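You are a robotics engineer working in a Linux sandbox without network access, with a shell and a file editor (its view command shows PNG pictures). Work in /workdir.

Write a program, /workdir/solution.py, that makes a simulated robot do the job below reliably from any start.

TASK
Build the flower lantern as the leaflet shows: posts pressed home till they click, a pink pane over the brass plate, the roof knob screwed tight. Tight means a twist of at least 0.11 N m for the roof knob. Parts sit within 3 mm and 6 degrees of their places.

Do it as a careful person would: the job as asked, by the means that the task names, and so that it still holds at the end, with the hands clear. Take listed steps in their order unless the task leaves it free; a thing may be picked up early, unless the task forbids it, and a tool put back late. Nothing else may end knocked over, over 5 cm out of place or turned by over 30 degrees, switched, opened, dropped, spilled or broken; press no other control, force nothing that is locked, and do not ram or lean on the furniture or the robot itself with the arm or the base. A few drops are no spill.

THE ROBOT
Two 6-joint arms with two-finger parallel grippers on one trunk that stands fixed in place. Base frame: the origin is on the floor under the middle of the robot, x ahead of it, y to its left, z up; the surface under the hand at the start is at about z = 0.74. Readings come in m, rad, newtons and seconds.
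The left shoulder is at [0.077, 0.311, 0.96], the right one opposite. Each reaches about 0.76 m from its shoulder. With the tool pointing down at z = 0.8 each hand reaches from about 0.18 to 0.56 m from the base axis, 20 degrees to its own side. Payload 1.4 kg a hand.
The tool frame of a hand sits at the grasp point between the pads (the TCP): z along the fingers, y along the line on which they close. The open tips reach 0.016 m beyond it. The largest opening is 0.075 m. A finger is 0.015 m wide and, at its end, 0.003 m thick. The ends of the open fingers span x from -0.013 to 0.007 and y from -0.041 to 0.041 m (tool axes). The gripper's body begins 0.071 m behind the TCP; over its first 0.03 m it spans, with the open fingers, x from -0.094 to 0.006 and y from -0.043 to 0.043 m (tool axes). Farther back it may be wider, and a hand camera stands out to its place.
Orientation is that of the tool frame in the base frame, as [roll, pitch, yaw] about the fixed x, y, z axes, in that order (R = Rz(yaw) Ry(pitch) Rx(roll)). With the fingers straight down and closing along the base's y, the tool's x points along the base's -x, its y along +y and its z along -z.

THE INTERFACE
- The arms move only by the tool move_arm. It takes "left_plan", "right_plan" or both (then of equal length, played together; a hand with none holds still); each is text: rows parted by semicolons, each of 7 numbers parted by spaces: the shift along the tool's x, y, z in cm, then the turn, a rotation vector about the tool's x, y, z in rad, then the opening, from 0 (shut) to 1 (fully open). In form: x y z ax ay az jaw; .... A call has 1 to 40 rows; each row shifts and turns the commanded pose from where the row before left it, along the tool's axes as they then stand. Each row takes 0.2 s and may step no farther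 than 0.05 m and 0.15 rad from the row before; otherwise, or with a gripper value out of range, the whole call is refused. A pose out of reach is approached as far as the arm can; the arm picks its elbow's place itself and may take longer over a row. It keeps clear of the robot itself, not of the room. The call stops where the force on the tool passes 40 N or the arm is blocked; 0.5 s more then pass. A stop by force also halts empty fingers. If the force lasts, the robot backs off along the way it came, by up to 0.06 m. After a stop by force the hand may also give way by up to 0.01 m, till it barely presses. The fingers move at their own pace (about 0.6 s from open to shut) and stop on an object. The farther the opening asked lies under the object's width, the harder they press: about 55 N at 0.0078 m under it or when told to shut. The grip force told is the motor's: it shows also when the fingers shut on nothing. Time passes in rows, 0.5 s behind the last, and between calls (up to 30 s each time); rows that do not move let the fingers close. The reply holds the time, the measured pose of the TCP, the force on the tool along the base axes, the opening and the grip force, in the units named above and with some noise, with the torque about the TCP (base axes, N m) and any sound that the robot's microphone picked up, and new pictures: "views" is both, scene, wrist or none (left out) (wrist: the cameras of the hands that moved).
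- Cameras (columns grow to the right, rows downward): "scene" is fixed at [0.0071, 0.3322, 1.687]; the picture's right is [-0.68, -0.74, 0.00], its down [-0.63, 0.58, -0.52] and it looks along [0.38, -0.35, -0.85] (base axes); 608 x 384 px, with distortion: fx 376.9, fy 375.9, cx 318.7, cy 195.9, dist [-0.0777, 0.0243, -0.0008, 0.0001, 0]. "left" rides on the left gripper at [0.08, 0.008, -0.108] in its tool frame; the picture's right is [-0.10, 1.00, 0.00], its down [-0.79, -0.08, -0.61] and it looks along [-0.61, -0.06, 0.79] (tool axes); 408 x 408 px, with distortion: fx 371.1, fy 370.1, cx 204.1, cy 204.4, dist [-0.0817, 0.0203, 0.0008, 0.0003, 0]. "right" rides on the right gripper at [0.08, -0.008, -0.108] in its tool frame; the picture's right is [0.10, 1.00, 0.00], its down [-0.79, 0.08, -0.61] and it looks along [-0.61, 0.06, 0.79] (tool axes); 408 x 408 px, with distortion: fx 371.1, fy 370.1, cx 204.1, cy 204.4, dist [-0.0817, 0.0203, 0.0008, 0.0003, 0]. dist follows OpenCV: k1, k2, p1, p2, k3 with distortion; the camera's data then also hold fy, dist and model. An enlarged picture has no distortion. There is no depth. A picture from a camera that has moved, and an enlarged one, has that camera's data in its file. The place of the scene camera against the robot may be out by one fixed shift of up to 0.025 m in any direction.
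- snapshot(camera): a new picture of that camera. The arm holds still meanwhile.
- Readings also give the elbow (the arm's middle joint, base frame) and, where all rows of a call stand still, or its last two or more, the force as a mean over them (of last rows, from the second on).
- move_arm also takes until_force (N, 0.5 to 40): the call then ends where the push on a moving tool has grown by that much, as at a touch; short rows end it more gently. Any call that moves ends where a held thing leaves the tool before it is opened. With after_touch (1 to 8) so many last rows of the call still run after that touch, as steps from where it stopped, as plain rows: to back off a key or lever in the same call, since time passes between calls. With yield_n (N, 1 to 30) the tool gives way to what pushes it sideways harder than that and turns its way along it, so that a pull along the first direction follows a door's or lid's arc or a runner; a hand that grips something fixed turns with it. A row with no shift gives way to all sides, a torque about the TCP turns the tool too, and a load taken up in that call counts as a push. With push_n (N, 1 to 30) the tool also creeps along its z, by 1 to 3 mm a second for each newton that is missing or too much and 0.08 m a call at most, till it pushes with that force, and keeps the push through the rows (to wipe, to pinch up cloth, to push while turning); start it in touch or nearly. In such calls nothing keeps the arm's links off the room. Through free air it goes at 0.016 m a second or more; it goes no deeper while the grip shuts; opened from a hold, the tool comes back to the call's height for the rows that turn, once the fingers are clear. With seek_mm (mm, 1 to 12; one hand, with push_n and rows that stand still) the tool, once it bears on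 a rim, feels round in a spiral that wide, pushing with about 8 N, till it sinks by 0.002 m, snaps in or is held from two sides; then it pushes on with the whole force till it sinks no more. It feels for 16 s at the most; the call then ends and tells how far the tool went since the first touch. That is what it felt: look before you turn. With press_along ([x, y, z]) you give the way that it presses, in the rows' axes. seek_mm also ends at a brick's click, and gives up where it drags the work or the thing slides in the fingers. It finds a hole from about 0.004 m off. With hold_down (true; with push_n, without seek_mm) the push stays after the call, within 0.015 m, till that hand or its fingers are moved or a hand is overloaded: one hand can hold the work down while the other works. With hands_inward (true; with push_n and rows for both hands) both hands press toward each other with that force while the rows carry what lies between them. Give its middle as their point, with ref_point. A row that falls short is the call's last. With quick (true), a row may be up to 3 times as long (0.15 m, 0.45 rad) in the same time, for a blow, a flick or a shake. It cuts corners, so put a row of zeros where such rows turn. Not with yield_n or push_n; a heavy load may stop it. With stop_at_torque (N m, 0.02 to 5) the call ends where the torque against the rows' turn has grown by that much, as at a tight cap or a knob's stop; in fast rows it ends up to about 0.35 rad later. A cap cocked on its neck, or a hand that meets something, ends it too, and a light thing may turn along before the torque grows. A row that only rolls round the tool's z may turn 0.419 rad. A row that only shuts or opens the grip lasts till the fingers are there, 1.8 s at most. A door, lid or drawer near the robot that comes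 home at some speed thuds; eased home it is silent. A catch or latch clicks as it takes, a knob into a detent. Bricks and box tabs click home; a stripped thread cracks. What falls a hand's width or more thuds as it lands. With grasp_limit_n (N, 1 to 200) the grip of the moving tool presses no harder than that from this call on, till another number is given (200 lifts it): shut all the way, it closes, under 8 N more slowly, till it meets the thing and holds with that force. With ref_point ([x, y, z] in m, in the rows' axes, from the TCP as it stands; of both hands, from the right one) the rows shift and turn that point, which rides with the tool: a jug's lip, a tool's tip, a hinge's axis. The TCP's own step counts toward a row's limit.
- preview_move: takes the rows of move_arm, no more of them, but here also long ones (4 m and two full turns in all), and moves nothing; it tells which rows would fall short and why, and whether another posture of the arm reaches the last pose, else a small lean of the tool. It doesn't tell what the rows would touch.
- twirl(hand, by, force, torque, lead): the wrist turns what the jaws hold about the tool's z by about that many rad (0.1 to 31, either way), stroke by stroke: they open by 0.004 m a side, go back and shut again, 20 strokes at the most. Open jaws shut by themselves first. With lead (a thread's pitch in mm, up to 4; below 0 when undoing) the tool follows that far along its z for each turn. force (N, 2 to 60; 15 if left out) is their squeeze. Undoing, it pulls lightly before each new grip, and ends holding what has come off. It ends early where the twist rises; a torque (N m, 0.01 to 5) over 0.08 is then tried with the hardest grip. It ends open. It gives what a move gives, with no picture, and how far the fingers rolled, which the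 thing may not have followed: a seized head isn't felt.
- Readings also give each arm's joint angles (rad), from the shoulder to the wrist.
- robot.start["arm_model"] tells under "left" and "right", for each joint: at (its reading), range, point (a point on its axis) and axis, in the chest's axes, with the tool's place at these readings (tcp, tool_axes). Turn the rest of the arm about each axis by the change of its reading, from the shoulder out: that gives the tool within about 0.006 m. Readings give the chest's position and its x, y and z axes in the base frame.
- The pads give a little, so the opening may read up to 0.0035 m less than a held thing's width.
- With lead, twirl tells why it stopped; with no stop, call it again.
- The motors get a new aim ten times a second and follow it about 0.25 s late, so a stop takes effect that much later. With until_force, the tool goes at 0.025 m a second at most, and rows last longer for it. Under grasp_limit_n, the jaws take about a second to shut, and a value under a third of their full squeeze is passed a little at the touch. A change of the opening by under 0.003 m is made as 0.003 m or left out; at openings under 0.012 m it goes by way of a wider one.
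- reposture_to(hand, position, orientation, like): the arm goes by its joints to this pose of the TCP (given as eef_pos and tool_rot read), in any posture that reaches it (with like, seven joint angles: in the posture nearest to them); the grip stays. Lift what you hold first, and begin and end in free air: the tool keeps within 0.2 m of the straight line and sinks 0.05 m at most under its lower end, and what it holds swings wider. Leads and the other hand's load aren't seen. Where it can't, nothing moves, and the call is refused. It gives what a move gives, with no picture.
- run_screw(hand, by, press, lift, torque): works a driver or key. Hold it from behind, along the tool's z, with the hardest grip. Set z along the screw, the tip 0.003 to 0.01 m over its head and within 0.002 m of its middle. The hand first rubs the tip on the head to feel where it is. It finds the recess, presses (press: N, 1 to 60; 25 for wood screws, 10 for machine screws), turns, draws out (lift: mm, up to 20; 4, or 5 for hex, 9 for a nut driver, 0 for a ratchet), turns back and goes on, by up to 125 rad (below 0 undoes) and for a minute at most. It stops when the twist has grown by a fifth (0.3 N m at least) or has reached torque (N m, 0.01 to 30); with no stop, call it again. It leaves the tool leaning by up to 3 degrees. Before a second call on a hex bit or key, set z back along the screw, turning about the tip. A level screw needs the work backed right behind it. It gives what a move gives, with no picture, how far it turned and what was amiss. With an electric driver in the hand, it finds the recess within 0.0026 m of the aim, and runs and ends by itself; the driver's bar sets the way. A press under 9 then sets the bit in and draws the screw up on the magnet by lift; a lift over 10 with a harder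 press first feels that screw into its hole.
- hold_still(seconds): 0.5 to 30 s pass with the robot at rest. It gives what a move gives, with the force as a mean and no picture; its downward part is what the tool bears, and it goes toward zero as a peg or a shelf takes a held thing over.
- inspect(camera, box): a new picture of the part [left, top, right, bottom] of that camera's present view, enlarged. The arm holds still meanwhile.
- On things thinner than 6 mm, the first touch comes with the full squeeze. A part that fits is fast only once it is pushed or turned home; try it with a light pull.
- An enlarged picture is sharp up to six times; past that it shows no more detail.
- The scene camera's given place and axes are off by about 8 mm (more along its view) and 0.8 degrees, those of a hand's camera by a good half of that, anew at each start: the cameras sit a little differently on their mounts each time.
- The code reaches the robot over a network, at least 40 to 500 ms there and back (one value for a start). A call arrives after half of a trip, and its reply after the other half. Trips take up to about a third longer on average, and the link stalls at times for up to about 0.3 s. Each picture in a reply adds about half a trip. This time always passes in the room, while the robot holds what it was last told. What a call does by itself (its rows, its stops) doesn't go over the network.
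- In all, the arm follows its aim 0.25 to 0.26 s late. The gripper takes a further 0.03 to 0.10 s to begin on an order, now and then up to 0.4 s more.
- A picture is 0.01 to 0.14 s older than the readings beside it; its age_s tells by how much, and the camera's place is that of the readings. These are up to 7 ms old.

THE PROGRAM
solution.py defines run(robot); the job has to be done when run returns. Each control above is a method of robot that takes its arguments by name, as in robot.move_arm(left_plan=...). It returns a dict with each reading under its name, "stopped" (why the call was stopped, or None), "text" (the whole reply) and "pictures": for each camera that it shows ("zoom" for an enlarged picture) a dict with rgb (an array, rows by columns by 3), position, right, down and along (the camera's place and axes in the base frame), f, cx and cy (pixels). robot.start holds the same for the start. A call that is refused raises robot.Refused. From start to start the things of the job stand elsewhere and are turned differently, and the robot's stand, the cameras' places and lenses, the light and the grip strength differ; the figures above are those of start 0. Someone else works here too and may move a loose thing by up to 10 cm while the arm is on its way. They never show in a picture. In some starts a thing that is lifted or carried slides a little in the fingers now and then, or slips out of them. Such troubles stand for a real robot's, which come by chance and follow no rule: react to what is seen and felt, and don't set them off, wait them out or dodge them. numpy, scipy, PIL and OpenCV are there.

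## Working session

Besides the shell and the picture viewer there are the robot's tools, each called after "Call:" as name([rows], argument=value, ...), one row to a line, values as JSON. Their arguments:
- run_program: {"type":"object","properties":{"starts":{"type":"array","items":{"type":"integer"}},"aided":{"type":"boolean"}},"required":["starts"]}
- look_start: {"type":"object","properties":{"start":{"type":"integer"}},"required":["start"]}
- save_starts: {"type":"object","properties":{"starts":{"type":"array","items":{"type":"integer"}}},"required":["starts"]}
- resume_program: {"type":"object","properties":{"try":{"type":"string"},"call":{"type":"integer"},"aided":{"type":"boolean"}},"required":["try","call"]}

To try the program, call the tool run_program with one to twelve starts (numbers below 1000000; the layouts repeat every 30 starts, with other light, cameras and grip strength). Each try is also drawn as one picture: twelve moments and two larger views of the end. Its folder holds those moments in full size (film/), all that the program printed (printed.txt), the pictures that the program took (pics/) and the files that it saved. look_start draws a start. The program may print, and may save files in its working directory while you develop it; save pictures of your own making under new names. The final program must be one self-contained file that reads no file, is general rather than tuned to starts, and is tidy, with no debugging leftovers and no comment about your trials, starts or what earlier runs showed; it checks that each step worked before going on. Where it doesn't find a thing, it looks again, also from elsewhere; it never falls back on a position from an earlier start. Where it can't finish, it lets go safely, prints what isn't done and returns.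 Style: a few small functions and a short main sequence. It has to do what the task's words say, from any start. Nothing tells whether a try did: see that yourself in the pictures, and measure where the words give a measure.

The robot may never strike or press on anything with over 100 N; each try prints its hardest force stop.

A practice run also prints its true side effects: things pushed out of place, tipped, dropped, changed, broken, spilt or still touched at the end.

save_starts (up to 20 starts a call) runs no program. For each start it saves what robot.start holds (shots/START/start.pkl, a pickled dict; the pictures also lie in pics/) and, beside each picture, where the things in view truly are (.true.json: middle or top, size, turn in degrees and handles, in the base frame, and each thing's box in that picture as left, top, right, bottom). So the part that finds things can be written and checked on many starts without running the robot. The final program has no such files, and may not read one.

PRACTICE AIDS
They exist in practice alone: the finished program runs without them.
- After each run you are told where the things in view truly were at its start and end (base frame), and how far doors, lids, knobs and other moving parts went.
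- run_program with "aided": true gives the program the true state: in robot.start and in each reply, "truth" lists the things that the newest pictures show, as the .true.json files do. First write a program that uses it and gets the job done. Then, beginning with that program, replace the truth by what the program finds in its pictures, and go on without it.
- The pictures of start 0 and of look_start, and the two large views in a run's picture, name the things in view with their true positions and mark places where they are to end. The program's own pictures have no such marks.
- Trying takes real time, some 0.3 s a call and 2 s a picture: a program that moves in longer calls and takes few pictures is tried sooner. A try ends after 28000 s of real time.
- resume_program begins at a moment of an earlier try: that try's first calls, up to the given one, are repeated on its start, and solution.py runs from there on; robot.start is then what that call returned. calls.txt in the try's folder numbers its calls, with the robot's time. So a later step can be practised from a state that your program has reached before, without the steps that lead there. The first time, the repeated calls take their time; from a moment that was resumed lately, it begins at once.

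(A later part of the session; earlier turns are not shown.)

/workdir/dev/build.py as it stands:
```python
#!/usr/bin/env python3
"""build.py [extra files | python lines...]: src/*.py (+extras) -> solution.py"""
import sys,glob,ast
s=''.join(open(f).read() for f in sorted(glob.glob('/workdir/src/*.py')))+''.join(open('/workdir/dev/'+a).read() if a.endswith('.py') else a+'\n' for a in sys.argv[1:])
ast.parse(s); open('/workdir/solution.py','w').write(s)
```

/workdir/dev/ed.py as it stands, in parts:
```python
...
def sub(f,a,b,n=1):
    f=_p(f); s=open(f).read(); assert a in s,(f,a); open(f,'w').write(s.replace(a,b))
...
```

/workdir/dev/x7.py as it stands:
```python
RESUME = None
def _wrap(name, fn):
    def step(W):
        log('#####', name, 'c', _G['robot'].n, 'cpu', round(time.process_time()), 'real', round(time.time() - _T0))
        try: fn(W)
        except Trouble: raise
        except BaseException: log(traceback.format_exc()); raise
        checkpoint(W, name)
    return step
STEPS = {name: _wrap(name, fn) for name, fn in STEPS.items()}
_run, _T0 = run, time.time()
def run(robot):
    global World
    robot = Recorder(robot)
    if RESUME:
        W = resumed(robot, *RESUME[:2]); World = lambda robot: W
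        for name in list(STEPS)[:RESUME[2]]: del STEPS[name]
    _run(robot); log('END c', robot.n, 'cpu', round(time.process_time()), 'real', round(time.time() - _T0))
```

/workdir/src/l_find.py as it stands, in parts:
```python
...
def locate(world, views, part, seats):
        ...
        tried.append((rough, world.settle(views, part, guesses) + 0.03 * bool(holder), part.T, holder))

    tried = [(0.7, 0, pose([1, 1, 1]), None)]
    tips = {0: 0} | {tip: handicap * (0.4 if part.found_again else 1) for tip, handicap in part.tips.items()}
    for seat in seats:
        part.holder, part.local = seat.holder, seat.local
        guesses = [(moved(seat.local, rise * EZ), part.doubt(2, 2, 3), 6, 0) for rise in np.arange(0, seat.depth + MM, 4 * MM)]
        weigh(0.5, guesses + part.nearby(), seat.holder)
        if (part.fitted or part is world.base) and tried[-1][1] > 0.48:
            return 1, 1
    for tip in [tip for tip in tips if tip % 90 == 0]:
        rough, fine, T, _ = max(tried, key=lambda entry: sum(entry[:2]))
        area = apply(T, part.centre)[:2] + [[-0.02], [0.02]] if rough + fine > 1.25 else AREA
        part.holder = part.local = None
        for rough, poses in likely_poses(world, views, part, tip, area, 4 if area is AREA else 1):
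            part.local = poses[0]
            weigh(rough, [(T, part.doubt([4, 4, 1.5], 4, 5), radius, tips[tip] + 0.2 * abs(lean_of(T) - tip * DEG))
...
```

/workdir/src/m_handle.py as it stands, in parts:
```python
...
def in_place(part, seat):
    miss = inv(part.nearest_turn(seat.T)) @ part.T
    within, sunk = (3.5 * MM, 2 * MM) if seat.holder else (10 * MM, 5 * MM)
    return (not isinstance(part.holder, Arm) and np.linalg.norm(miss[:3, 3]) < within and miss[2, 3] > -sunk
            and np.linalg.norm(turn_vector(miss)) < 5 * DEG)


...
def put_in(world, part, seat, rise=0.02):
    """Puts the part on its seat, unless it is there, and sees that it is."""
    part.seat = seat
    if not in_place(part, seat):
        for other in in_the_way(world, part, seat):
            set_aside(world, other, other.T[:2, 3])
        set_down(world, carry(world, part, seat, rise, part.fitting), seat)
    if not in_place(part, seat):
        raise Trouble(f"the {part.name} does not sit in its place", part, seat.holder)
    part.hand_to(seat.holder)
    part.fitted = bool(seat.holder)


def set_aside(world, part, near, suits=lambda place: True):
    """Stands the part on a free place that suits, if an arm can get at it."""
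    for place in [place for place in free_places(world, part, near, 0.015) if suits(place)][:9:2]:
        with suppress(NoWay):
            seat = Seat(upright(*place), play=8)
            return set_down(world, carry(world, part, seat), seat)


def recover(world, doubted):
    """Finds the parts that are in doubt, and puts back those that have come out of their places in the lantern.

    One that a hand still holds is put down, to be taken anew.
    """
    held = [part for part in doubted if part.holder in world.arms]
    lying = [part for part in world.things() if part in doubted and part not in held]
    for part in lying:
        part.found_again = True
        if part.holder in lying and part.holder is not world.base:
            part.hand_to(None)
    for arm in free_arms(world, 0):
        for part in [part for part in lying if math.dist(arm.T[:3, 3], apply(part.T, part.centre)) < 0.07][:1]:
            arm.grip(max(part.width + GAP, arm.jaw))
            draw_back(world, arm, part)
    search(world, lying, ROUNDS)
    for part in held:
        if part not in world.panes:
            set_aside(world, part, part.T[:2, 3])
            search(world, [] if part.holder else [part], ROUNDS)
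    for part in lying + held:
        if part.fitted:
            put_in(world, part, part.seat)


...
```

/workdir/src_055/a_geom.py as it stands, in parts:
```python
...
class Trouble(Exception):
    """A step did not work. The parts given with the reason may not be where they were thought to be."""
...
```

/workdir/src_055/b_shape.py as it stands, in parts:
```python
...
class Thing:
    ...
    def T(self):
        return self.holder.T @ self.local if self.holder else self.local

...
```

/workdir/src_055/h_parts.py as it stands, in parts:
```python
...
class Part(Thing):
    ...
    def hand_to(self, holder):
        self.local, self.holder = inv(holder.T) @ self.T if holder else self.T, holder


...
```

```bash
cd /workdir/dev; ./sm 056_start439 | cut -c1-200; ./around 056_start439 "not caught" 14 14
```

```text
#frame c624  fram;[r10.0]
  SAID Trying again, as the roof does not sit in its place. c 651
  FIND ['roof', 'frame'] c 651
  located frame lead -.17 .53 0 on base -125.1,-24.6,129.5 lean 0 yaw .4
  located frame lead -.17 .53 0 on base -125.1,-24.6,129.5 lean 0 yaw .4
  located roof lead 1.00 1.00 3 -124.0,-24.1,155.9 lean .1 yaw .5
  located frame lead 1.00 1.00 16 on base -119.0,-24.2,129.7 lean .9 yaw .2[r10.0][r10.0]
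  SAID Trying again, as the frame was not caught. c 710
  FIND ['roof', 'frame'] c 710
  located frame lead .06 1.19 3 31.2,82.4,13.0 lean 7.5 yaw -13.0
  located frame lead .14 1.18 6 30.7,82.3,13.4 lean 7.4 yaw -13.0
  located roof lead 1.00 1.00 9 -125.3,-169.4,30.9 lean .1 yaw .3
  located frame lead .28 1.19 22 30.7,82.3,13.4 lean 7.4 yaw -13.0[r10.0] fram;[r30.0] roof;
#frame c802  fram; roof;
#knob c802 [r0]
    c912 {'stop_at_torque': .14} stopped in row 18 (right hand): the torque grew by the amount asked
    c919 {'stop_at_torque': .21} stopped in row 8 (right hand): the torque grew by the amount asked
  SAID The lantern is built. c 923
END c 925 cpu 123 real 1768
== aside roof c 687
  chose right  tilt 10.0 -1.6,0,61.0 headings .5,0
  n0688 pick r board 219/272  .5,.6,0,-.1,.1,-.1
  settled roof .78 .2,-.2,.2,0,.2,-.2
  n0692 pick r board 117/151  0,0,-.3,0,0,0
  picked True .0269 -.7,-.1,-.2,0,-.3,-.1
  n0696 watch r board 98/99  0,-.4,0,0,0,.2 | base 31/51 .3,-.8,0,0,0,.9 | roof 108/155 0,0,0,0,0,0
  pushed 5 -.2,.6,-.4,.3,-.1,.2 2.9,.7,6.4
  sunk -.2,.6,-.4,.3,-.1,.2 2.9,.7,6.4
  n0702 release r board 136/140  .2,.4,.3,-.1,0,-.1 | base 32/60 .4,.1,0,0,0,0
  settled roof .78 -.2,.6,.1,-.3,.1,.2
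  chose right  tilt 10.0 -1.6,46.4,19.0 headings 1.1,1.2
  n0703 pick r board 145/177  .4,.5,.1,-.1,0,-.1
  settled frame .45 2.7,2.3,.1,-.1,1.1,.2
  SAID Trying again, as the frame was not caught. c 710
  FIND ['roof', 'frame'] c 710
  settled frame .41 .1,.4,.4,.5,-.3,.8
  settled frame .39 1.0,3.9,.6,-.2,-1.5,0
  settled frame .79 .7,3.2,-1.3,2.7,1.2,-1.1
  settled frame .77 4.9,-7.7,0,.2,0,-.1
  settled frame .36 10.9,-7.4,-.2,1.6,-2.2,1.2
  settled frame .15 -9.8,0,-.8,-.2,.1,.2
  located frame lead .06 1.19 3 on None 31.2,82.4,13.0 lean 7.5 yaw -13.0
  settled frame .40 .1,1.0,.4,0,-.3,-.2
  settled frame .40 0,0,3.2,1.0,.7,.8
  settled frame .78 .2,3.0,-.8,2.7,1.3,-1.1
  settled frame .68 -5.0,-7.8,0,.1,0,-.1
  settled frame .18 5.4,4.9,-6.2,-1.6,-4.5,0
  settled frame .21 4.4,-7.3,.1,.8,0,1.5
```

```bash
cd /workdir/dev; for f in ../runs/05[0145]*/log.txt; do grep -B1 "located .* lead 1.00 1.00" $f | grep settled | awk '{printf "%s:%s ",$2,$3}'; done | tr ' ' '\n' | sort | tr '\n' ' '
```

```text
base:0.48 base:0.50 base:0.50 base:0.53 base:0.53 base:0.70 base:0.71 base:0.74 base:0.75 base:0.76 base:0.76 base:0.79 base:0.80 base:0.80 base:0.81 base:0.81 base:0.81 base:0.82 base:0.82 base:0.82 base:0.82 base:0.82 base:0.82 base:0.82 base:0.82 base:0.82 base:0.83 base:0.83 base:0.83 base:0.83 base:0.83 base:0.83 base:0.83 base:0.83 base:0.83 base:0.83 base:0.83 base:0.83 base:0.83 base:0.84 base:0.84 base:0.84 base:0.84 base:0.84 base:0.84 base:0.84 base:0.85 base:0.85 base:0.85 base:0.85 base:0.85 base:0.85 base:0.85 base:0.85 base:0.85 base:0.86 base:0.86 base:0.86 base:0.87 base:0.88 roof:0.46 roof:0.50 roof:0.51 roof:0.52 roof:0.53 roof:0.73 roof:0.74 
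```

```bash
cd /workdir/dev; python3 - <<'E'
from ed import *
sub('m_handle.py','''        if part.holder in lying and part.holder is not world.base:
            part.hand_to(None)
''','')
sub('m_handle.py','''    if not in_place(part, seat):
        raise Trouble(f"the {part.name} does not sit''','''    if not in_place(part, seat):
        if part is world.roof:  # it hides the frame, which may be what is amiss
            set_aside(world, part, part.T[:2, 3])
        raise Trouble(f"the {part.name} does not sit''')
sub('l_find.py','tried[-1][1] > 0.48','tried[-1][1] > 0.6')
E
./build.py dbg.py tr.py x7.py "RESUME=('055_start439',624,5)"
```

```text
(no output)
```

Call:
resume_program(try="055_start439", call=624, aided=true)

```text
start 439: the program ran to its end; ended at 1524 s after 256 calls; force stops 0; side effects: none; picture: runs/057_start439/film.png
truly, at the start (base frame, m): candle cup middle [0.465, 0.02, 0.758], turned 1.0 degrees; battery candle middle [0.513, 0.324, 0.758], turned -179.0 degrees; flower pane middle [0.536, -0.252, 0.797], turned 0.0 degrees; flower pane middle [0.536, -0.312, 0.797], turned 0.0 degrees; flower pane middle [0.536, -0.432, 0.797], turned 0.0 degrees; flower pane middle [0.536, -0.372, 0.797], turned 0.0 degrees; top frame middle [0.37, 0.263, 0.753], turned 176.0 degrees; lantern roof middle [0.372, -0.416, 0.783], turned -167.0 degrees; lantern post middle [0.553, 0.23, 0.807], turned -90.0 degrees; lantern post middle [0.553, 0.17, 0.807], turned -90.0 degrees; lantern post middle [0.553, 0.11, 0.807], turned -90.0 degrees; lantern post middle [0.553, 0.05, 0.807], turned -90.0 degrees; roof knob middle [0.363, -0.062, 0.762], turned 83.0 degrees; lantern base middle [0.493, -0.1, 0.763], turned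 -90.0 degrees; work board middle [0.448, -0.1, 0.753], turned -90.0 degrees
truly, at the end (base frame, m): battery candle middle [0.369, -0.125, 0.806], turned -18.0 degrees; flower pane middle [0.414, -0.126, 0.821], turned 90.0 degrees; flower pane middle [0.369, -0.08, 0.821], turned 0.0 degrees; flower pane middle [0.369, -0.17, 0.821], turned 0.0 degrees; flower pane middle [0.324, -0.125, 0.821], turned 90.0 degrees; top frame middle [0.369, -0.125, 0.878], turned 89.0 degrees; lantern roof middle [0.369, -0.125, 0.911], turned 88.0 degrees; lantern post middle [0.324, -0.08, 0.821], turned 180.0 degrees; lantern post middle [0.323, -0.17, 0.821], turned -180.0 degrees; lantern post middle [0.414, -0.081, 0.821], turned 179.0 degrees; lantern post middle [0.413, -0.171, 0.821], turned 89.0 degrees; roof knob middle [0.369, -0.125, 0.952], turned 80.0 degrees; lantern base middle [0.369, -0.125, 0.763], turned -90.0 degrees; work board middle [0.448, -0.1, 0.753], turned -90.0 degrees
Trying again, as the roof does not sit in its place.
The lantern is built.
```

```bash
cd /workdir/dev; ./sm 057_start439 | cut -c1-200; python3 t18.py 2 10 19; rm -rf ../src_058; cp -r ../src ../src_058; ./build.py; python3 unused.py; ./build.py dbg.py tr.py x7.py
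```

```text
#frame c624  fram;[r10.0][r10.0]
  SAID Trying again, as the roof does not sit in its place. c 664
  FIND ['frame', 'roof'] c 664
  located frame lead .26 1.20 3 31.3,82.5,12.9 lean 7.5 yaw -13.0
  located roof lead 1.00 1.00 6 -124.5,-168.9,30.8 lean 0 yaw -.2
  located frame lead .28 1.21 19 30.8,82.3,13.3 lean 7.5 yaw -12.9[r10.0] fram;[r30.0] roof;
#frame c758  fram; roof;
#knob c758 [r0]
    c867 {'stop_at_torque': .14} stopped in row 17 (right hand): the torque grew by the amount asked
    c874 {'stop_at_torque': .21} stopped in row 9 (right hand): the torque grew by the amount asked
  SAID The lantern is built. c 878
END c 880 cpu 80 real 817
2 cup:l10 cand:l10 roof:l40 knob:r10 base:l20 post:l10*-7,-5 post:r20 post:l20 post:l30 post:l20 pane:r20 pane:r10 pane:r10 pane:r10 fram:l20 roof:l30 knob:r-0unused def run
[]
Traceback (most recent call last):
  File "/workdir/dev/t18.py", line 22, in <module>
    for a in W.arms: stand_clear(W,a)
                     ~~~~~~~~~~~^^^^^
  File "/workdir/src/n_job.py", line 66, in stand_clear
    arm.go(*route(world, arm, arm.calibration.robot_on_board @ arm.home))
    ~~~~~~^^^^^^^^^^^^^^^^^^^^^^^^^^^^^^^^^^^^^^^^^^^^^^^^^^^^^^^^^^^^^^^
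  File "/workdir/src/g_arm.py", line 81, in go
    self.check_reach(goals[-1], 15 * MM)
                     ~~~~~^^^^
IndexError: tuple index out of range
```

Call:
run_program(starts=[453,455,456,459,461,465,467,470,471,473,475,479], aided=true)

```text
start 453: the program ran to its end; ended at 1321 s after 691 calls; force stops 0; side effects: none; picture: runs/058_start453/film.png
truly, at the start (base frame, m): candle cup middle [0.306, 0.11, 0.758], turned 66.0 degrees; battery candle middle [0.279, 0.191, 0.774], turned 122.0 degrees; flower pane middle [0.536, -0.202, 0.797], turned 0.0 degrees; flower pane middle [0.536, -0.262, 0.797], turned 0.0 degrees; flower pane middle [0.536, -0.382, 0.797], turned 0.0 degrees; flower pane middle [0.536, -0.322, 0.797], turned 0.0 degrees; top frame middle [0.441, 0.197, 0.753], turned -8.0 degrees; lantern roof middle [0.34, -0.39, 0.783], turned 116.0 degrees; lantern post middle [0.553, 0.28, 0.807], turned -90.0 degrees; lantern post middle [0.553, 0.22, 0.807], turned -90.0 degrees; lantern post middle [0.553, 0.16, 0.807], turned -90.0 degrees; lantern post middle [0.553, 0.1, 0.807], turned -90.0 degrees; roof knob middle [0.353, -0.245, 0.762], turned 142.0 degrees; lantern base middle [0.493, -0.05, 0.763], turned -90.0 degrees; work board middle [0.448, -0.05, 0.753], turned -90.0 degrees
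truly, at the end (base frame, m): flower pane middle [0.413, -0.133, 0.821], turned 88.0 degrees; flower pane middle [0.371, -0.087, 0.821], turned -2.0 degrees; flower pane middle [0.368, -0.176, 0.821], turned -2.0 degrees; flower pane middle [0.324, -0.129, 0.821], turned 88.0 degrees; top frame middle [0.369, -0.132, 0.878], turned -2.0 degrees; lantern roof middle [0.369, -0.132, 0.911], turned 86.0 degrees; lantern post middle [0.325, -0.085, 0.821], turned 178.0 degrees; lantern post middle [0.322, -0.175, 0.821], turned 177.0 degrees; lantern post middle [0.415, -0.088, 0.821], turned 178.0 degrees; lantern post middle [0.412, -0.178, 0.821], turned -92.0 degrees; roof knob middle [0.369, -0.132, 0.952], turned -71.0 degrees; lantern base middle [0.369, -0.131, 0.763], turned -92.0 degrees
The lantern is built.

start 455: the program ran to its end; ended at 1374 s after 743 calls; force stops 0; side effects: none; picture: runs/058_start455/film.png
truly, at the start (base frame, m): candle cup middle [0.398, 0.126, 0.758], turned -94.0 degrees; battery candle middle [0.34, -0.217, 0.778], turned -84.0 degrees; flower pane middle [0.536, -0.202, 0.797], turned 0.0 degrees; flower pane middle [0.536, -0.262, 0.797], turned 0.0 degrees; flower pane middle [0.536, -0.382, 0.797], turned 0.0 degrees; flower pane middle [0.536, -0.322, 0.797], turned 0.0 degrees; top frame middle [0.378, 0.281, 0.753], turned -37.0 degrees; lantern roof middle [0.363, -0.362, 0.783], turned 100.0 degrees; lantern post middle [0.553, 0.28, 0.807], turned -90.0 degrees; lantern post middle [0.553, 0.22, 0.807], turned -90.0 degrees; lantern post middle [0.553, 0.16, 0.807], turned -90.0 degrees; lantern post middle [0.553, 0.1, 0.807], turned -90.0 degrees; roof knob middle [0.613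, -0.191, 0.754], turned 24.0 degrees; lantern base middle [0.493, -0.05, 0.763], turned -90.0 degrees; work board middle [0.448, -0.05, 0.753], turned -90.0 degrees
truly, at the end (base frame, m): flower pane middle [0.412, -0.125, 0.821], turned 94.0 degrees; flower pane middle [0.371, -0.173, 0.821], turned 3.0 degrees; flower pane middle [0.323, -0.132, 0.821], turned 94.0 degrees; top frame middle [0.367, -0.128, 0.878], turned 3.0 degrees; lantern roof middle [0.367, -0.128, 0.911], turned 91.0 degrees; lantern post middle [0.32, -0.086, 0.821], turned -177.0 degrees; lantern post middle [0.325, -0.176, 0.821], turned -176.0 degrees; lantern post middle [0.415, -0.171, 0.821], turned -178.0 degrees; roof knob middle [0.367, -0.128, 0.952], turned -170.0 degrees; lantern base middle [0.367, -0.128, 0.763], turned -86.0 degrees
The lantern is built.

start 456: the program ran to its end; ended at 1500 s after 772 calls; force stops 0; side effects: none; picture: runs/058_start456/film.png
truly, at the start (base frame, m): candle cup middle [0.379, -0.097, 0.758], turned 136.0 degrees; battery candle middle [0.262, 0.27, 0.778], turned -67.0 degrees; flower pane middle [0.486, -0.102, 0.797], turned 0.0 degrees; flower pane middle [0.486, -0.162, 0.797], turned 0.0 degrees; flower pane middle [0.486, -0.282, 0.797], turned 0.0 degrees; flower pane middle [0.486, -0.222, 0.797], turned 0.0 degrees; top frame middle [0.329, 0.414, 0.753], turned -8.0 degrees; lantern roof middle [0.28, -0.24, 0.783], turned -6.0 degrees; lantern post middle [0.503, 0.38, 0.807], turned -90.0 degrees; lantern post middle [0.503, 0.32, 0.807], turned -90.0 degrees; lantern post middle [0.503, 0.26, 0.807], turned -90.0 degrees; lantern post middle [0.503, 0.2, 0.807], turned -90.0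 degrees; roof knob middle [0.298, -0.069, 0.762], turned 174.0 degrees; work board middle [0.398, 0.05, 0.753], turned -90.0 degrees; lantern base middle [0.443, 0.05, 0.763], turned -90.0 degrees; lantern leaflet middle [0.695, 0.069, 0.873], turned -85.0 degrees
truly, at the end (base frame, m): battery candle middle [0.32, -0.054, 0.806], turned -77.0 degrees; flower pane middle [0.32, -0.007, 0.821], turned -1.0 degrees; flower pane middle [0.319, -0.097, 0.821], turned -1.0 degrees; flower pane middle [0.274, -0.052, 0.821], turned 89.0 degrees; top frame middle [0.319, -0.052, 0.878], turned -92.0 degrees; lantern roof middle [0.319, -0.052, 0.911], turned -3.0 degrees; lantern post middle [0.275, -0.007, 0.821], turned 179.0 degrees; lantern post middle [0.274, -0.097, 0.821], turned -180.0 degrees; lantern post middle [0.365, -0.008, 0.821], turned -90.0 degrees; lantern post middle [0.364, -0.098, 0.821], turned 179.0 degrees; roof knob middle [0.319, -0.052, 0.952], turned 172.0 degrees; lantern base middle [0.319, -0.052, 0.763], turned -91.0 degrees
Trying again, as the roof was not found.
Trying again, as the base slipped out of the fingers.
The lantern is built.

start 459: the program ran to its end; ended at 1246 s after 717 calls; force stops 0; side effects: none; picture: runs/058_start459/film.png
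truly, at the start (base frame, m): candle cup middle [0.302, -0.145, 0.758], turned -21.0 degrees; battery candle middle [0.266, 0.23, 0.778], turned -97.0 degrees; flower pane middle [0.486, -0.202, 0.797], turned 0.0 degrees; flower pane middle [0.486, -0.262, 0.797], turned 0.0 degrees; flower pane middle [0.486, -0.382, 0.797], turned 0.0 degrees; flower pane middle [0.486, -0.322, 0.797], turned 0.0 degrees; top frame middle [0.383, 0.316, 0.753], turned 3.0 degrees; lantern roof middle [0.325, -0.372, 0.783], turned -104.0 degrees; lantern post middle [0.503, 0.28, 0.807], turned -90.0 degrees; lantern post middle [0.503, 0.22, 0.807], turned -90.0 degrees; lantern post middle [0.503, 0.16, 0.807], turned -90.0 degrees; lantern post middle [0.503, 0.1, 0.807], turned -90.0 degrees; roof knob middle [0.45, -0.16, 0.762], turned -60.0 degrees; lantern base middle [0.443, -0.05, 0.763], turned -90.0 degrees; work board middle [0.398, -0.05, 0.753], turned -90.0 degrees
truly, at the end (base frame, m): battery candle middle [0.318, -0.047, 0.806], turned -83.0 degrees; flower pane middle [0.318, 0.0, 0.821], turned -1.0 degrees; flower pane middle [0.317, -0.091, 0.821], turned -1.0 degrees; flower pane middle [0.272, -0.046, 0.821], turned 90.0 degrees; top frame middle [0.317, -0.046, 0.878], turned -92.0 degrees; lantern roof middle [0.317, -0.046, 0.911], turned -3.0 degrees; lantern post middle [0.273, -0.001, 0.821], turned 179.0 degrees; lantern post middle [0.272, -0.091, 0.821], turned 179.0 degrees; lantern post middle [0.363, -0.001, 0.821], turned -91.0 degrees; lantern post middle [0.362, -0.091, 0.821], turned 179.0 degrees; roof knob middle [0.317, -0.046, 0.952], turned -33.0 degrees; lantern base middle [0.317, -0.046, 0.763], turned -91.0 degrees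; work board middle [0.398, -0.05, 0.753], turned -90.0 degrees
The lantern is built.

start 461: the program ran to its end; ended at 1399 s after 670 calls; force stops 0; side effects: none; picture: runs/058_start461/film.png
truly, at the start (base frame, m): candle cup middle [0.308, 0.058, 0.758], turned 14.0 degrees; battery candle middle [0.265, 0.152, 0.778], turned 46.0 degrees; flower pane middle [0.486, -0.102, 0.797], turned 0.0 degrees; flower pane middle [0.486, -0.162, 0.797], turned 0.0 degrees; flower pane middle [0.486, -0.282, 0.797], turned 0.0 degrees; top frame middle [0.3, 0.293, 0.753], turned -158.0 degrees; lantern roof middle [0.299, -0.27, 0.783], turned 66.0 degrees; lantern post middle [0.503, 0.38, 0.807], turned -90.0 degrees; lantern post middle [0.503, 0.32, 0.807], turned -90.0 degrees; lantern post middle [0.503, 0.26, 0.807], turned -90.0 degrees; lantern post middle [0.503, 0.2, 0.807], turned -90.0 degrees; lantern base middle [0.443, 0.05, 0.763], turned -90.0 degrees; work board middle [0.398, 0.05, 0.753], turned -90.0 degrees
truly, at the end (base frame, m): battery candle middle [0.318, -0.048, 0.806], turned 48.0 degrees; flower pane middle [0.317, -0.002, 0.821], turned 0.0 degrees; flower pane middle [0.318, -0.092, 0.821], turned 1.0 degrees; flower pane middle [0.272, -0.047, 0.821], turned 90.0 degrees; top frame middle [0.317, -0.047, 0.878], turned 179.0 degrees; lantern roof middle [0.318, -0.047, 0.911], turned 178.0 degrees; lantern post middle [0.272, -0.002, 0.821], turned -180.0 degrees; lantern post middle [0.273, -0.092, 0.821], turned 180.0 degrees; lantern post middle [0.362, -0.002, 0.821], turned -89.0 degrees; lantern post middle [0.363, -0.092, 0.821], turned -180.0 degrees; roof knob middle [0.318,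 -0.047, 0.952], turned -134.0 degrees; lantern base middle [0.317, -0.047, 0.763], turned -90.0 degrees
The lantern is built.

start 465: the program ran to its end; ended at 1286 s after 702 calls; force stops 0; side effects: none; picture: runs/058_start465/film.png
truly, at the start (base frame, m): candle cup middle [0.395, 0.221, 0.758], turned -142.0 degrees; battery candle middle [0.302, 0.133, 0.778], turned -131.0 degrees; flower pane middle [0.536, -0.152, 0.797], turned 0.0 degrees; flower pane middle [0.536, -0.212, 0.797], turned 0.0 degrees; flower pane middle [0.536, -0.332, 0.797], turned 0.0 degrees; flower pane middle [0.536, -0.272, 0.797], turned 0.0 degrees; top frame middle [0.378, 0.371, 0.753], turned 110.0 degrees; lantern roof middle [0.335, -0.255, 0.783], turned -96.0 degrees; lantern post middle [0.553, 0.33, 0.807], turned -90.0 degrees; lantern post middle [0.553, 0.27, 0.807], turned -90.0 degrees; lantern post middle [0.553, 0.21, 0.807], turned -90.0 degrees; lantern post middle [0.553, 0.15, 0.807], turned -90.0 degrees; roof knob middle [0.362, -0.133, 0.762], turned 16.0 degrees; lantern base middle [0.493, 0.0, 0.763], turned -90.0 degrees; work board middle [0.448, 0.0, 0.753], turned -90.0 degrees
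truly, at the end (base frame, m): flower pane middle [0.414, -0.13, 0.821], turned 89.0 degrees; flower pane middle [0.368, -0.174, 0.821], turned -1.0 degrees; flower pane middle [0.324, -0.129, 0.821], turned 89.0 degrees; top frame middle [0.369, -0.13, 0.878], turned 88.0 degrees; lantern roof middle [0.369, -0.13, 0.911], turned -93.0 degrees; lantern post middle [0.324, -0.084, 0.821], turned 179.0 degrees; lantern post middle [0.323, -0.174, 0.821], turned 179.0 degrees; lantern post middle [0.413, -0.175, 0.821], turned -92.0 degrees; roof knob middle [0.369, -0.13, 0.952], turned 104.0 degrees; lantern base middle [0.369, -0.129, 0.763], turned -91.0 degrees
The lantern is built.

start 467: the program ran to its end; ended at 1150 s after 700 calls; force stops 0; side effects: none; picture: runs/058_start467/film.png
truly, at the start (base frame, m): candle cup middle [0.229, 0.083, 0.754], turned 118.0 degrees; battery candle middle [0.301, 0.116, 0.778], turned 24.0 degrees; flower pane middle [0.486, -0.202, 0.797], turned 0.0 degrees; flower pane middle [0.486, -0.262, 0.797], turned 0.0 degrees; flower pane middle [0.486, -0.382, 0.797], turned 0.0 degrees; flower pane middle [0.486, -0.322, 0.797], turned 0.0 degrees; top frame middle [0.364, 0.303, 0.753], turned 43.0 degrees; lantern roof middle [0.352, -0.309, 0.783], turned -98.0 degrees; lantern post middle [0.503, 0.28, 0.807], turned -90.0 degrees; lantern post middle [0.503, 0.22, 0.807], turned -90.0 degrees; lantern post middle [0.503, 0.16, 0.807], turned -90.0 degrees; lantern post middle [0.503, 0.1, 0.807], turned -90.0 degrees; roof knob middle [0.313, -0.074, 0.762], turned -117.0 degrees; work board middle [0.398, -0.05, 0.753], turned -90.0 degrees; lantern base middle [0.443, -0.05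, 0.763], turned -90.0 degrees
truly, at the end (base frame, m): battery candle middle [0.319, -0.076, 0.806], turned -7.0 degrees; flower pane middle [0.363, -0.077, 0.821], turned 89.0 degrees; flower pane middle [0.317, -0.121, 0.821], turned -1.0 degrees; flower pane middle [0.273, -0.076, 0.821], turned 89.0 degrees; top frame middle [0.319, -0.077, 0.878], turned -2.0 degrees; lantern roof middle [0.319, -0.077, 0.911], turned -93.0 degrees; lantern post middle [0.274, -0.031, 0.821], turned 178.0 degrees; lantern post middle [0.273, -0.121, 0.821], turned 179.0 degrees; lantern post middle [0.364, -0.032, 0.821], turned 179.0 degrees; lantern post middle [0.363, -0.122, 0.821], turned 179.0 degrees; roof knob middle [0.319, -0.077, 0.952], turned -92.0 degrees; lantern base middle [0.319, -0.077, 0.763], turned -91.0 degrees
The lantern is built.

start 470: the program ran to its end; ended at 1261 s after 740 calls; force stops 0; side effects: none; picture: runs/058_start470/film.png
truly, at the start (base frame, m): candle cup middle [0.422, 0.226, 0.758], turned -113.0 degrees; battery candle middle [0.337, 0.123, 0.778], turned -166.0 degrees; flower pane middle [0.536, -0.102, 0.797], turned 0.0 degrees; flower pane middle [0.536, -0.162, 0.797], turned 0.0 degrees; flower pane middle [0.536, -0.282, 0.797], turned 0.0 degrees; flower pane middle [0.536, -0.222, 0.797], turned 0.0 degrees; top frame middle [0.445, 0.408, 0.753], turned -59.0 degrees; lantern roof middle [0.348, -0.218, 0.783], turned 36.0 degrees; lantern post middle [0.553, 0.38, 0.807], turned -90.0 degrees; lantern post middle [0.553, 0.32, 0.807], turned -90.0 degrees; lantern post middle [0.553, 0.26, 0.807], turned -90.0 degrees; lantern post middle [0.553, 0.2, 0.807], turned -90.0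 degrees; roof knob middle [0.283, 0.139, 0.754], turned -18.0 degrees; work board middle [0.448, 0.05, 0.753], turned -90.0 degrees; lantern base middle [0.493, 0.05, 0.763], turned -90.0 degrees
truly, at the end (base frame, m): flower pane middle [0.369, -0.104, 0.821], turned -1.0 degrees; flower pane middle [0.367, -0.194, 0.821], turned -1.0 degrees; flower pane middle [0.323, -0.148, 0.821], turned 89.0 degrees; top frame middle [0.367, -0.149, 0.878], turned -92.0 degrees; lantern roof middle [0.367, -0.149, 0.911], turned 87.0 degrees; lantern post middle [0.323, -0.104, 0.821], turned 180.0 degrees; lantern post middle [0.322, -0.194, 0.821], turned 179.0 degrees; lantern post middle [0.413, -0.105, 0.821], turned 179.0 degrees; lantern post middle [0.412, -0.195, 0.821], turned 179.0 degrees; roof knob middle [0.367, -0.149, 0.952], turned 114.0 degrees; lantern base middle [0.367, -0.149, 0.763], turned -91.0 degrees
The lantern is built.

start 471: the program ran to its end; ended at 1272 s after 777 calls; force stops 1, the hardest at 40 N; side effects: none; picture: runs/058_start471/film.png
truly, at the start (base frame, m): candle cup middle [0.367, -0.002, 0.758], turned -114.0 degrees; battery candle middle [0.381, -0.214, 0.778], turned -108.0 degrees; flower pane middle [0.536, -0.252, 0.797], turned 0.0 degrees; flower pane middle [0.536, -0.312, 0.797], turned 0.0 degrees; flower pane middle [0.536, -0.432, 0.797], turned 0.0 degrees; flower pane middle [0.536, -0.372, 0.797], turned 0.0 degrees; top frame middle [0.441, 0.175, 0.753], turned 22.0 degrees; lantern roof middle [0.347, -0.406, 0.783], turned -21.0 degrees; lantern post middle [0.553, 0.23, 0.807], turned -90.0 degrees; lantern post middle [0.553, 0.17, 0.807], turned -90.0 degrees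; lantern post middle [0.553, 0.11, 0.807], turned -90.0 degrees; lantern post middle [0.553, 0.05, 0.807], turned -90.0 degrees; roof knob middle [0.365, -0.071, 0.762], turned 54.0 degrees; lantern base middle [0.493, -0.1, 0.763], turned -90.0 degrees; work board middle [0.448, -0.1, 0.753], turned -90.0 degrees
truly, at the end (base frame, m): flower pane middle [0.37, -0.098, 0.821], turned -3.0 degrees; flower pane middle [0.366, -0.189, 0.821], turned -3.0 degrees; flower pane middle [0.323, -0.142, 0.821], turned 88.0 degrees; top frame middle [0.368, -0.143, 0.878], turned -3.0 degrees; lantern roof middle [0.368, -0.143, 0.911], turned -5.0 degrees; lantern post middle [0.325, -0.096, 0.821], turned 177.0 degrees; lantern post middle [0.321, -0.186, 0.821], turned 176.0 degrees; lantern post middle [0.415, -0.1, 0.821], turned 178.0 degrees; lantern post middle [0.411, -0.19, 0.821], turned -92.0 degrees; roof knob middle [0.368, -0.143, 0.952], turned -42.0 degrees; lantern base middle [0.368, -0.143, 0.763], turned -92.0 degrees; work board middle [0.448, -0.1, 0.753], turned -90.0 degrees
Trying again, as the knob is not where it was.
The lantern is built.

start 473: the program ran to its end; ended at 815 s after 382 calls; force stops 0; side effects: none; picture: runs/058_start473/film.png
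truly, at the start (base frame, m): battery candle middle [0.464, 0.259, 0.778], turned -24.0 degrees; flower pane middle [0.536, -0.252, 0.797], turned 0.0 degrees; flower pane middle [0.536, -0.312, 0.797], turned 0.0 degrees; flower pane middle [0.536, -0.432, 0.797], turned 0.0 degrees; flower pane middle [0.536, -0.372, 0.797], turned 0.0 degrees; top frame middle [0.327, 0.248, 0.753], turned 6.0 degrees; lantern roof middle [0.327, -0.411, 0.783], turned -171.0 degrees; lantern post middle [0.553, 0.23, 0.807], turned -90.0 degrees; lantern post middle [0.553, 0.17, 0.807], turned -90.0 degrees; lantern post middle [0.553, 0.11, 0.807], turned -90.0 degrees; lantern post middle [0.553, 0.05, 0.807], turned -90.0 degrees; roof knob middle [0.312, -0.294, 0.762], turned 111.0 degrees
truly, at the end (base frame, m): candle cup middle [0.369, -0.169, 0.782], turned -61.0 degrees; battery candle middle [0.369, -0.17, 0.806], turned -130.0 degrees; flower pane middle [0.536, -0.252, 0.797], turned 0.0 degrees; flower pane middle [0.536, -0.312, 0.797], turned 0.0 degrees; flower pane middle [0.536, -0.432, 0.797], turned 0.0 degrees; flower pane middle [0.536, -0.372, 0.797], turned 0.0 degrees; top frame middle [0.327, 0.248, 0.753], turned 6.0 degrees; lantern roof middle [0.327, -0.411, 0.783], turned -171.0 degrees; lantern post middle [0.553, 0.23, 0.807], turned -90.0 degrees; lantern post middle [0.464, -0.243, 0.758], turned -138.0 degrees; lantern post middle [0.413, -0.124, 0.821], turned -180.0 degrees; lantern post middle [0.413, -0.214, 0.821], turned -90.0 degrees; lantern base middle [0.368, -0.169, 0.763], turned -90.0 degrees; work board middle [0.448, -0.1, 0.753], turned -90.0 degrees
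Trying again, as the cup was not caught.
Trying again, as the post found nothing to stand on.
Trying again, as the post found nothing to stand on.
Trying again, as the post found nothing to stand on.
Stopped, as the post found nothing to stand on. Not done: posts, panes, frame and roof, knob.

start 475: the program ran to its end; ended at 1373 s after 701 calls; force stops 0; side effects: none; picture: runs/058_start475/film.png
truly, at the start (base frame, m): candle cup middle [0.294, 0.092, 0.757], turned -12.0 degrees; battery candle middle [0.345, -0.229, 0.778], turned -144.0 degrees; flower pane middle [0.536, -0.352, 0.797], turned 0.0 degrees; flower pane middle [0.536, -0.412, 0.797], turned 0.0 degrees; flower pane middle [0.536, -0.532, 0.797], turned 0.0 degrees; flower pane middle [0.536, -0.472, 0.797], turned 0.0 degrees; top frame middle [0.454, 0.103, 0.753], turned 79.0 degrees; lantern roof middle [0.353, -0.418, 0.783], turned 54.0 degrees; lantern post middle [0.553, 0.13, 0.807], turned -90.0 degrees; lantern post middle [0.553, 0.07, 0.807], turned -90.0 degrees; lantern post middle [0.553, 0.01, 0.807], turned -90.0 degrees; lantern post middle [0.553, -0.05, 0.807], turned -90.0 degrees; roof knob middle [0.328, -0.154, 0.762], turned 56.0 degrees; work board middle [0.448, -0.2, 0.753], turned -90.0 degrees; lantern base middle [0.493, -0.2, 0.763], turned -90.0 degrees; lantern leaflet middle [0.763, -0.224, 0.873], turned -89.0 degrees
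truly, at the end (base frame, m): candle cup middle [0.368, -0.165, 0.782], turned -58.0 degrees; battery candle middle [0.368, -0.165, 0.806], turned -146.0 degrees; flower pane middle [0.413, -0.166, 0.821], turned 88.0 degrees; flower pane middle [0.371, -0.119, 0.821], turned -2.0 degrees; flower pane middle [0.368, -0.21, 0.821], turned -2.0 degrees; flower pane middle [0.323, -0.163, 0.821], turned 88.0 degrees; top frame middle [0.369, -0.165, 0.878], turned -3.0 degrees; lantern roof middle [0.369, -0.165, 0.911], turned 86.0 degrees; lantern post middle [0.326, -0.118, 0.821], turned 177.0 degrees; lantern post middle [0.322, -0.208, 0.821], turned 178.0 degrees; lantern post middle [0.415, -0.122, 0.821], turned 178.0 degrees; lantern post middle [0.412, -0.212, 0.821], turned -92.0 degrees; roof knob middle [0.369, -0.165, 0.952], turned 126.0 degrees; lantern base middle [0.369, -0.165, 0.763], turned -92.0 degrees; work board middle [0.448, -0.2, 0.753], turned -90.0 degrees
The lantern is built.

start 479: the program ran to its end; ended at 1298 s after 775 calls; force stops 0; side effects: none; picture: runs/058_start479/film.png
truly, at the start (base frame, m): candle cup middle [0.44, 0.042, 0.758], turned 7.0 degrees; battery candle middle [0.312, -0.208, 0.778], turned -152.0 degrees; flower pane middle [0.536, -0.252, 0.797], turned 0.0 degrees; flower pane middle [0.536, -0.312, 0.797], turned 0.0 degrees; flower pane middle [0.536, -0.432, 0.797], turned 0.0 degrees; flower pane middle [0.536, -0.372, 0.797], turned 0.0 degrees; top frame middle [0.407, 0.247, 0.753], turned -148.0 degrees; lantern roof middle [0.353, -0.387, 0.783], turned -57.0 degrees; lantern post middle [0.553, 0.23, 0.807], turned -90.0 degrees; lantern post middle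 [0.553, 0.17, 0.807], turned -90.0 degrees; lantern post middle [0.553, 0.11, 0.807], turned -90.0 degrees; lantern post middle [0.553, 0.05, 0.807], turned -90.0 degrees; roof knob middle [0.382, -0.026, 0.762], turned -179.0 degrees; lantern base middle [0.493, -0.1, 0.763], turned -90.0 degrees; work board middle [0.448, -0.1, 0.753], turned -90.0 degrees
truly, at the end (base frame, m): flower pane middle [0.414, -0.129, 0.821], turned 90.0 degrees; flower pane middle [0.369, -0.174, 0.821], turned 0.0 degrees; flower pane middle [0.324, -0.128, 0.821], turned 90.0 degrees; top frame middle [0.369, -0.129, 0.878], turned 179.0 degrees; lantern roof middle [0.369, -0.129, 0.911], turned -3.0 degrees; lantern post middle [0.324, -0.084, 0.821], turned 179.0 degrees; lantern post middle [0.324, -0.174, 0.821], turned 180.0 degrees; lantern post middle [0.414, -0.174, 0.821], turned 179.0 degrees; roof knob middle [0.369, -0.129, 0.952], turned -33.0 degrees; lantern base middle [0.369, -0.129, 0.763], turned -90.0 degrees; work board middle [0.448, -0.1, 0.753], turned -90.0 degrees
The lantern is built.
```

```bash
cd /workdir; ls; wc -l src/*.py; grep -n "check_reach" src/*.py
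```

```text
dev
pics
runs
shots
solution.py
solution_052.py
src
src_036
src_044
src_048
src_049
src_050
src_051
src_052
src_053
src_055
src_058
start0
v
   94 src/a_geom.py
  130 src/b_shape.py
  151 src/c_kit.py
  196 src/d_vision.py
   68 src/e_grid.py
  110 src/f_chain.py
  133 src/g_arm.py
  103 src/h_parts.py
  110 src/i_world.py
  212 src/k_plan.py
  218 src/l_find.py
  380 src/m_handle.py
   84 src/n_job.py
 1989 total
src/g_arm.py:81:        self.check_reach(goals[-1], 15 * MM)
src/g_arm.py:84:    def check_reach(self, goal, slack):
src/g_arm.py:99:            self.check_reach(goal, 3 * MM)
```

```bash
cd /workdir; cat src/g_arm.py
```

```text
def camera_pose(picture):
    axes = np.c_[picture["right"], picture["down"], picture["along"]]
    return pose(picture["position"], Rotation.from_matrix(axes).as_matrix())


class Arm(Thing):
    """One arm. As a thing it is the hand, at its best known pose on the board."""

    def __init__(self, robot, side):
        super().__init__(None, np.eye(4), name=side)
        self.robot, self.side, self.sign = robot, side, 1 if side == "left" else -1
        self.joints = Chain(robot.start, side)
        self.calibration = Calibration(self.joints, upright(-0.47, 0, -0.748))
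        self.angles, self.jaw, self.held = np.array(robot.start[side + "_joint angles"])[JOINTS], OPEN, None
        self.home, self.located, self.barred = hand_pose([0.25, self.sign * 0.42, 0.99], 0, 0), False, []
        self.read(robot.start)
        self.mount = inv(self.reading) @ camera_pose(robot.start["pictures"][side])

    def read(self, reply):
        side, angles = self.side, np.array(reply[self.side + "_joint angles"])[JOINTS]
        self.calibration.travelled(angles - self.angles)
        self.reply, self.angles = reply, angles
        self.reading = pose(reply[side + "_eef_pos"], Rotation.from_euler("xyz", reply[side + "_tool_rot"]).as_matrix())
        self.force, self.opening = np.array(reply[side + "_wrist_force"]), reply[side + "_opening"]
        self.shape = hand_shape(self.opening)
        self.local = self.calibration.predict(self.angles, self.reading)
        self.errors = self.calibration.errors(self.angles, self.calibration.state)

    def posture(self, T):
        """The joints' readings for a pose of the hand on the board, and how far the arm falls short of it."""
        return self.joints.solve(inv(self.calibration.robot_on_board) @ T, self.errors)

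    @property
    def shoulder(self):
        return apply(self.calibration.robot_on_board, self.joints.points[0])

    def reading_for(self, T):
        """What the motors have to read for the hand to be truly at that pose."""
        reading = self.reading @ inv(self.local) @ T
        return reading @ inv(self.calibration.predict(self.posture(T)[0], reading)) @ T

    def rows(self, start, end, stride=0.03, swing=0.11):
        shift, rotation = end[:3, 3] - start[:3, 3], turn_vector(inv(start) @ end)
        n = int(np.ceil(max(np.linalg.norm(shift) / stride, np.linalg.norm(rotation) / swing, 1e-3)))
        return [np.r_[100 * shift / n @ start[:3, :3] @ turn(rotation * i / n), rotation / n, self.jaw / OPEN]
                for i in range(n)]

    def still(self, count=1):
        return [np.r_[np.zeros(6), self.jaw / OPEN]] * count

    def send(self, rows, **options):
        """Plays the rows; returns why they were stopped, if they were."""
        for first in range(0, len(rows), 40):
            plan = "; ".join(" ".join(f"{value:.5f}" for value in row) for row in rows[first:first + 40])
            self.read(self.robot.move_arm(**{self.side + "_plan": plan}, **options))
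            if self.held and any(sound in str(self.reply.get("heard")) for sound in ("snap", "click")):
                self.held.clicked = True
            if self.held and self.jaw == 0 and self.dropped():
                raise Trouble(f"the {self.held.name} slipped out of the fingers", self.forget())
            if self.reply["stopped"]:
                break
        return self.reply["stopped"]

    def dropped(self):
        return "left the tool" in (self.reply["stopped"] or "") or self.opening < 0.6 * self.held.width

    def forget(self):
        """Leaves the held part where it is, and returns it."""
        part, self.held = self.held, None
        part.hand_to(None)
        return part

    def go_by_readings(self, *readings, stride=0.03, **options):
        legs = zip((self.reading, *readings), readings)
        return self.send([row for leg in legs for row in self.rows(*leg, stride)] + self.still(), **options)

    def go(self, *goals, **options):
        stopped = self.go_by_readings(*map(self.reading_for, goals), **options)
        self.check_reach(goals[-1], 15 * MM)
        return stopped

    def check_reach(self, goal, slack):
        """Bars the goal if the last move fell short of it by more than the slack."""
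        if "out of reach" in self.reply["text"] and math.dist(self.T[:3, 3], goal[:3, 3]) > slack:
            self.barred.append(goal)
            raise Trouble(f"the {self.side} arm fell short", self.held)

    def steer(self, goal, points=np.zeros((1, 3)), within=0.4 * MM):
        """Small corrections till the hand is at the goal, as judged at points that ride with it, or meets something."""
        for slack in np.linspace(1, 2, 9):
            off = apply(self.T, points) - apply(goal, points)
            miss = step_of(inv(self.T) @ goal)
            there = (np.abs(off) < slack * within * np.array([1, 1, 2.5])).all() and np.linalg.norm(miss[3:]) < slack * DEG
            bearing_down = self.force[2] > 12 and off[:, 2].mean() > 0
            if there or bearing_down or self.go_by_readings(self.reading @ nudge(0.7 * miss)):
                return
            self.check_reach(goal, 3 * MM)

    def grip(self, opening, **options):
        self.jaw = min(opening, OPEN)
        return self.send(self.still(), **options)

    def picture(self):
        return self.robot.snapshot(camera=self.side)["pictures"][self.side]

    def view(self):
        return View(self.picture(), self.mount, self)

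    def close_views(self, view, points, half=68):
        """Enlarged pictures round those of the points that the view shows."""
        pixels = view.project(points)
        middles = np.clip(pixels[view.inside(pixels, 0)], half, view.size - half).astype(int)
        boxes = [[int(edge) for edge in (*(middle - half), *(middle + half))] for middle in middles]
        return [View(self.robot.inspect(camera=self.side, box=box)["pictures"]["zoom"], self.mount, self) for box in boxes]

    def doubt(self):
        return self.calibration.covariance(self.angles, self.reading)

    def learn(self, fit):
        self.calibration.learn(self.angles, self.reading, self.local, fit.doubt(self))

    def fit_mount(self, picture):
        """Finds how the camera sits on the hand from the outline of the open fingers; tells whether it did."""
        dimmed, fingers, tried = {**picture, "rgb": np.clip(picture["rgb"], 25, 80)}, Thing(finger_outline(), np.eye(4)), []
        for ahead in (0, -8, 8, -16, 16, -24, 24):
            view = View(dimmed, self.mount @ pose(ahead * MM * EZ))
            fit = Fit({view: spread(4, 0.4)}).refine([view], [fingers], (32, 12, 4, 2))
            tried.append((fit.share(fingers), view.local))
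        share, mount = max(tried, key=lambda entry: entry[0])
        self.mount = mount if share > 0.7 else self.mount
        return share > 0.7
```

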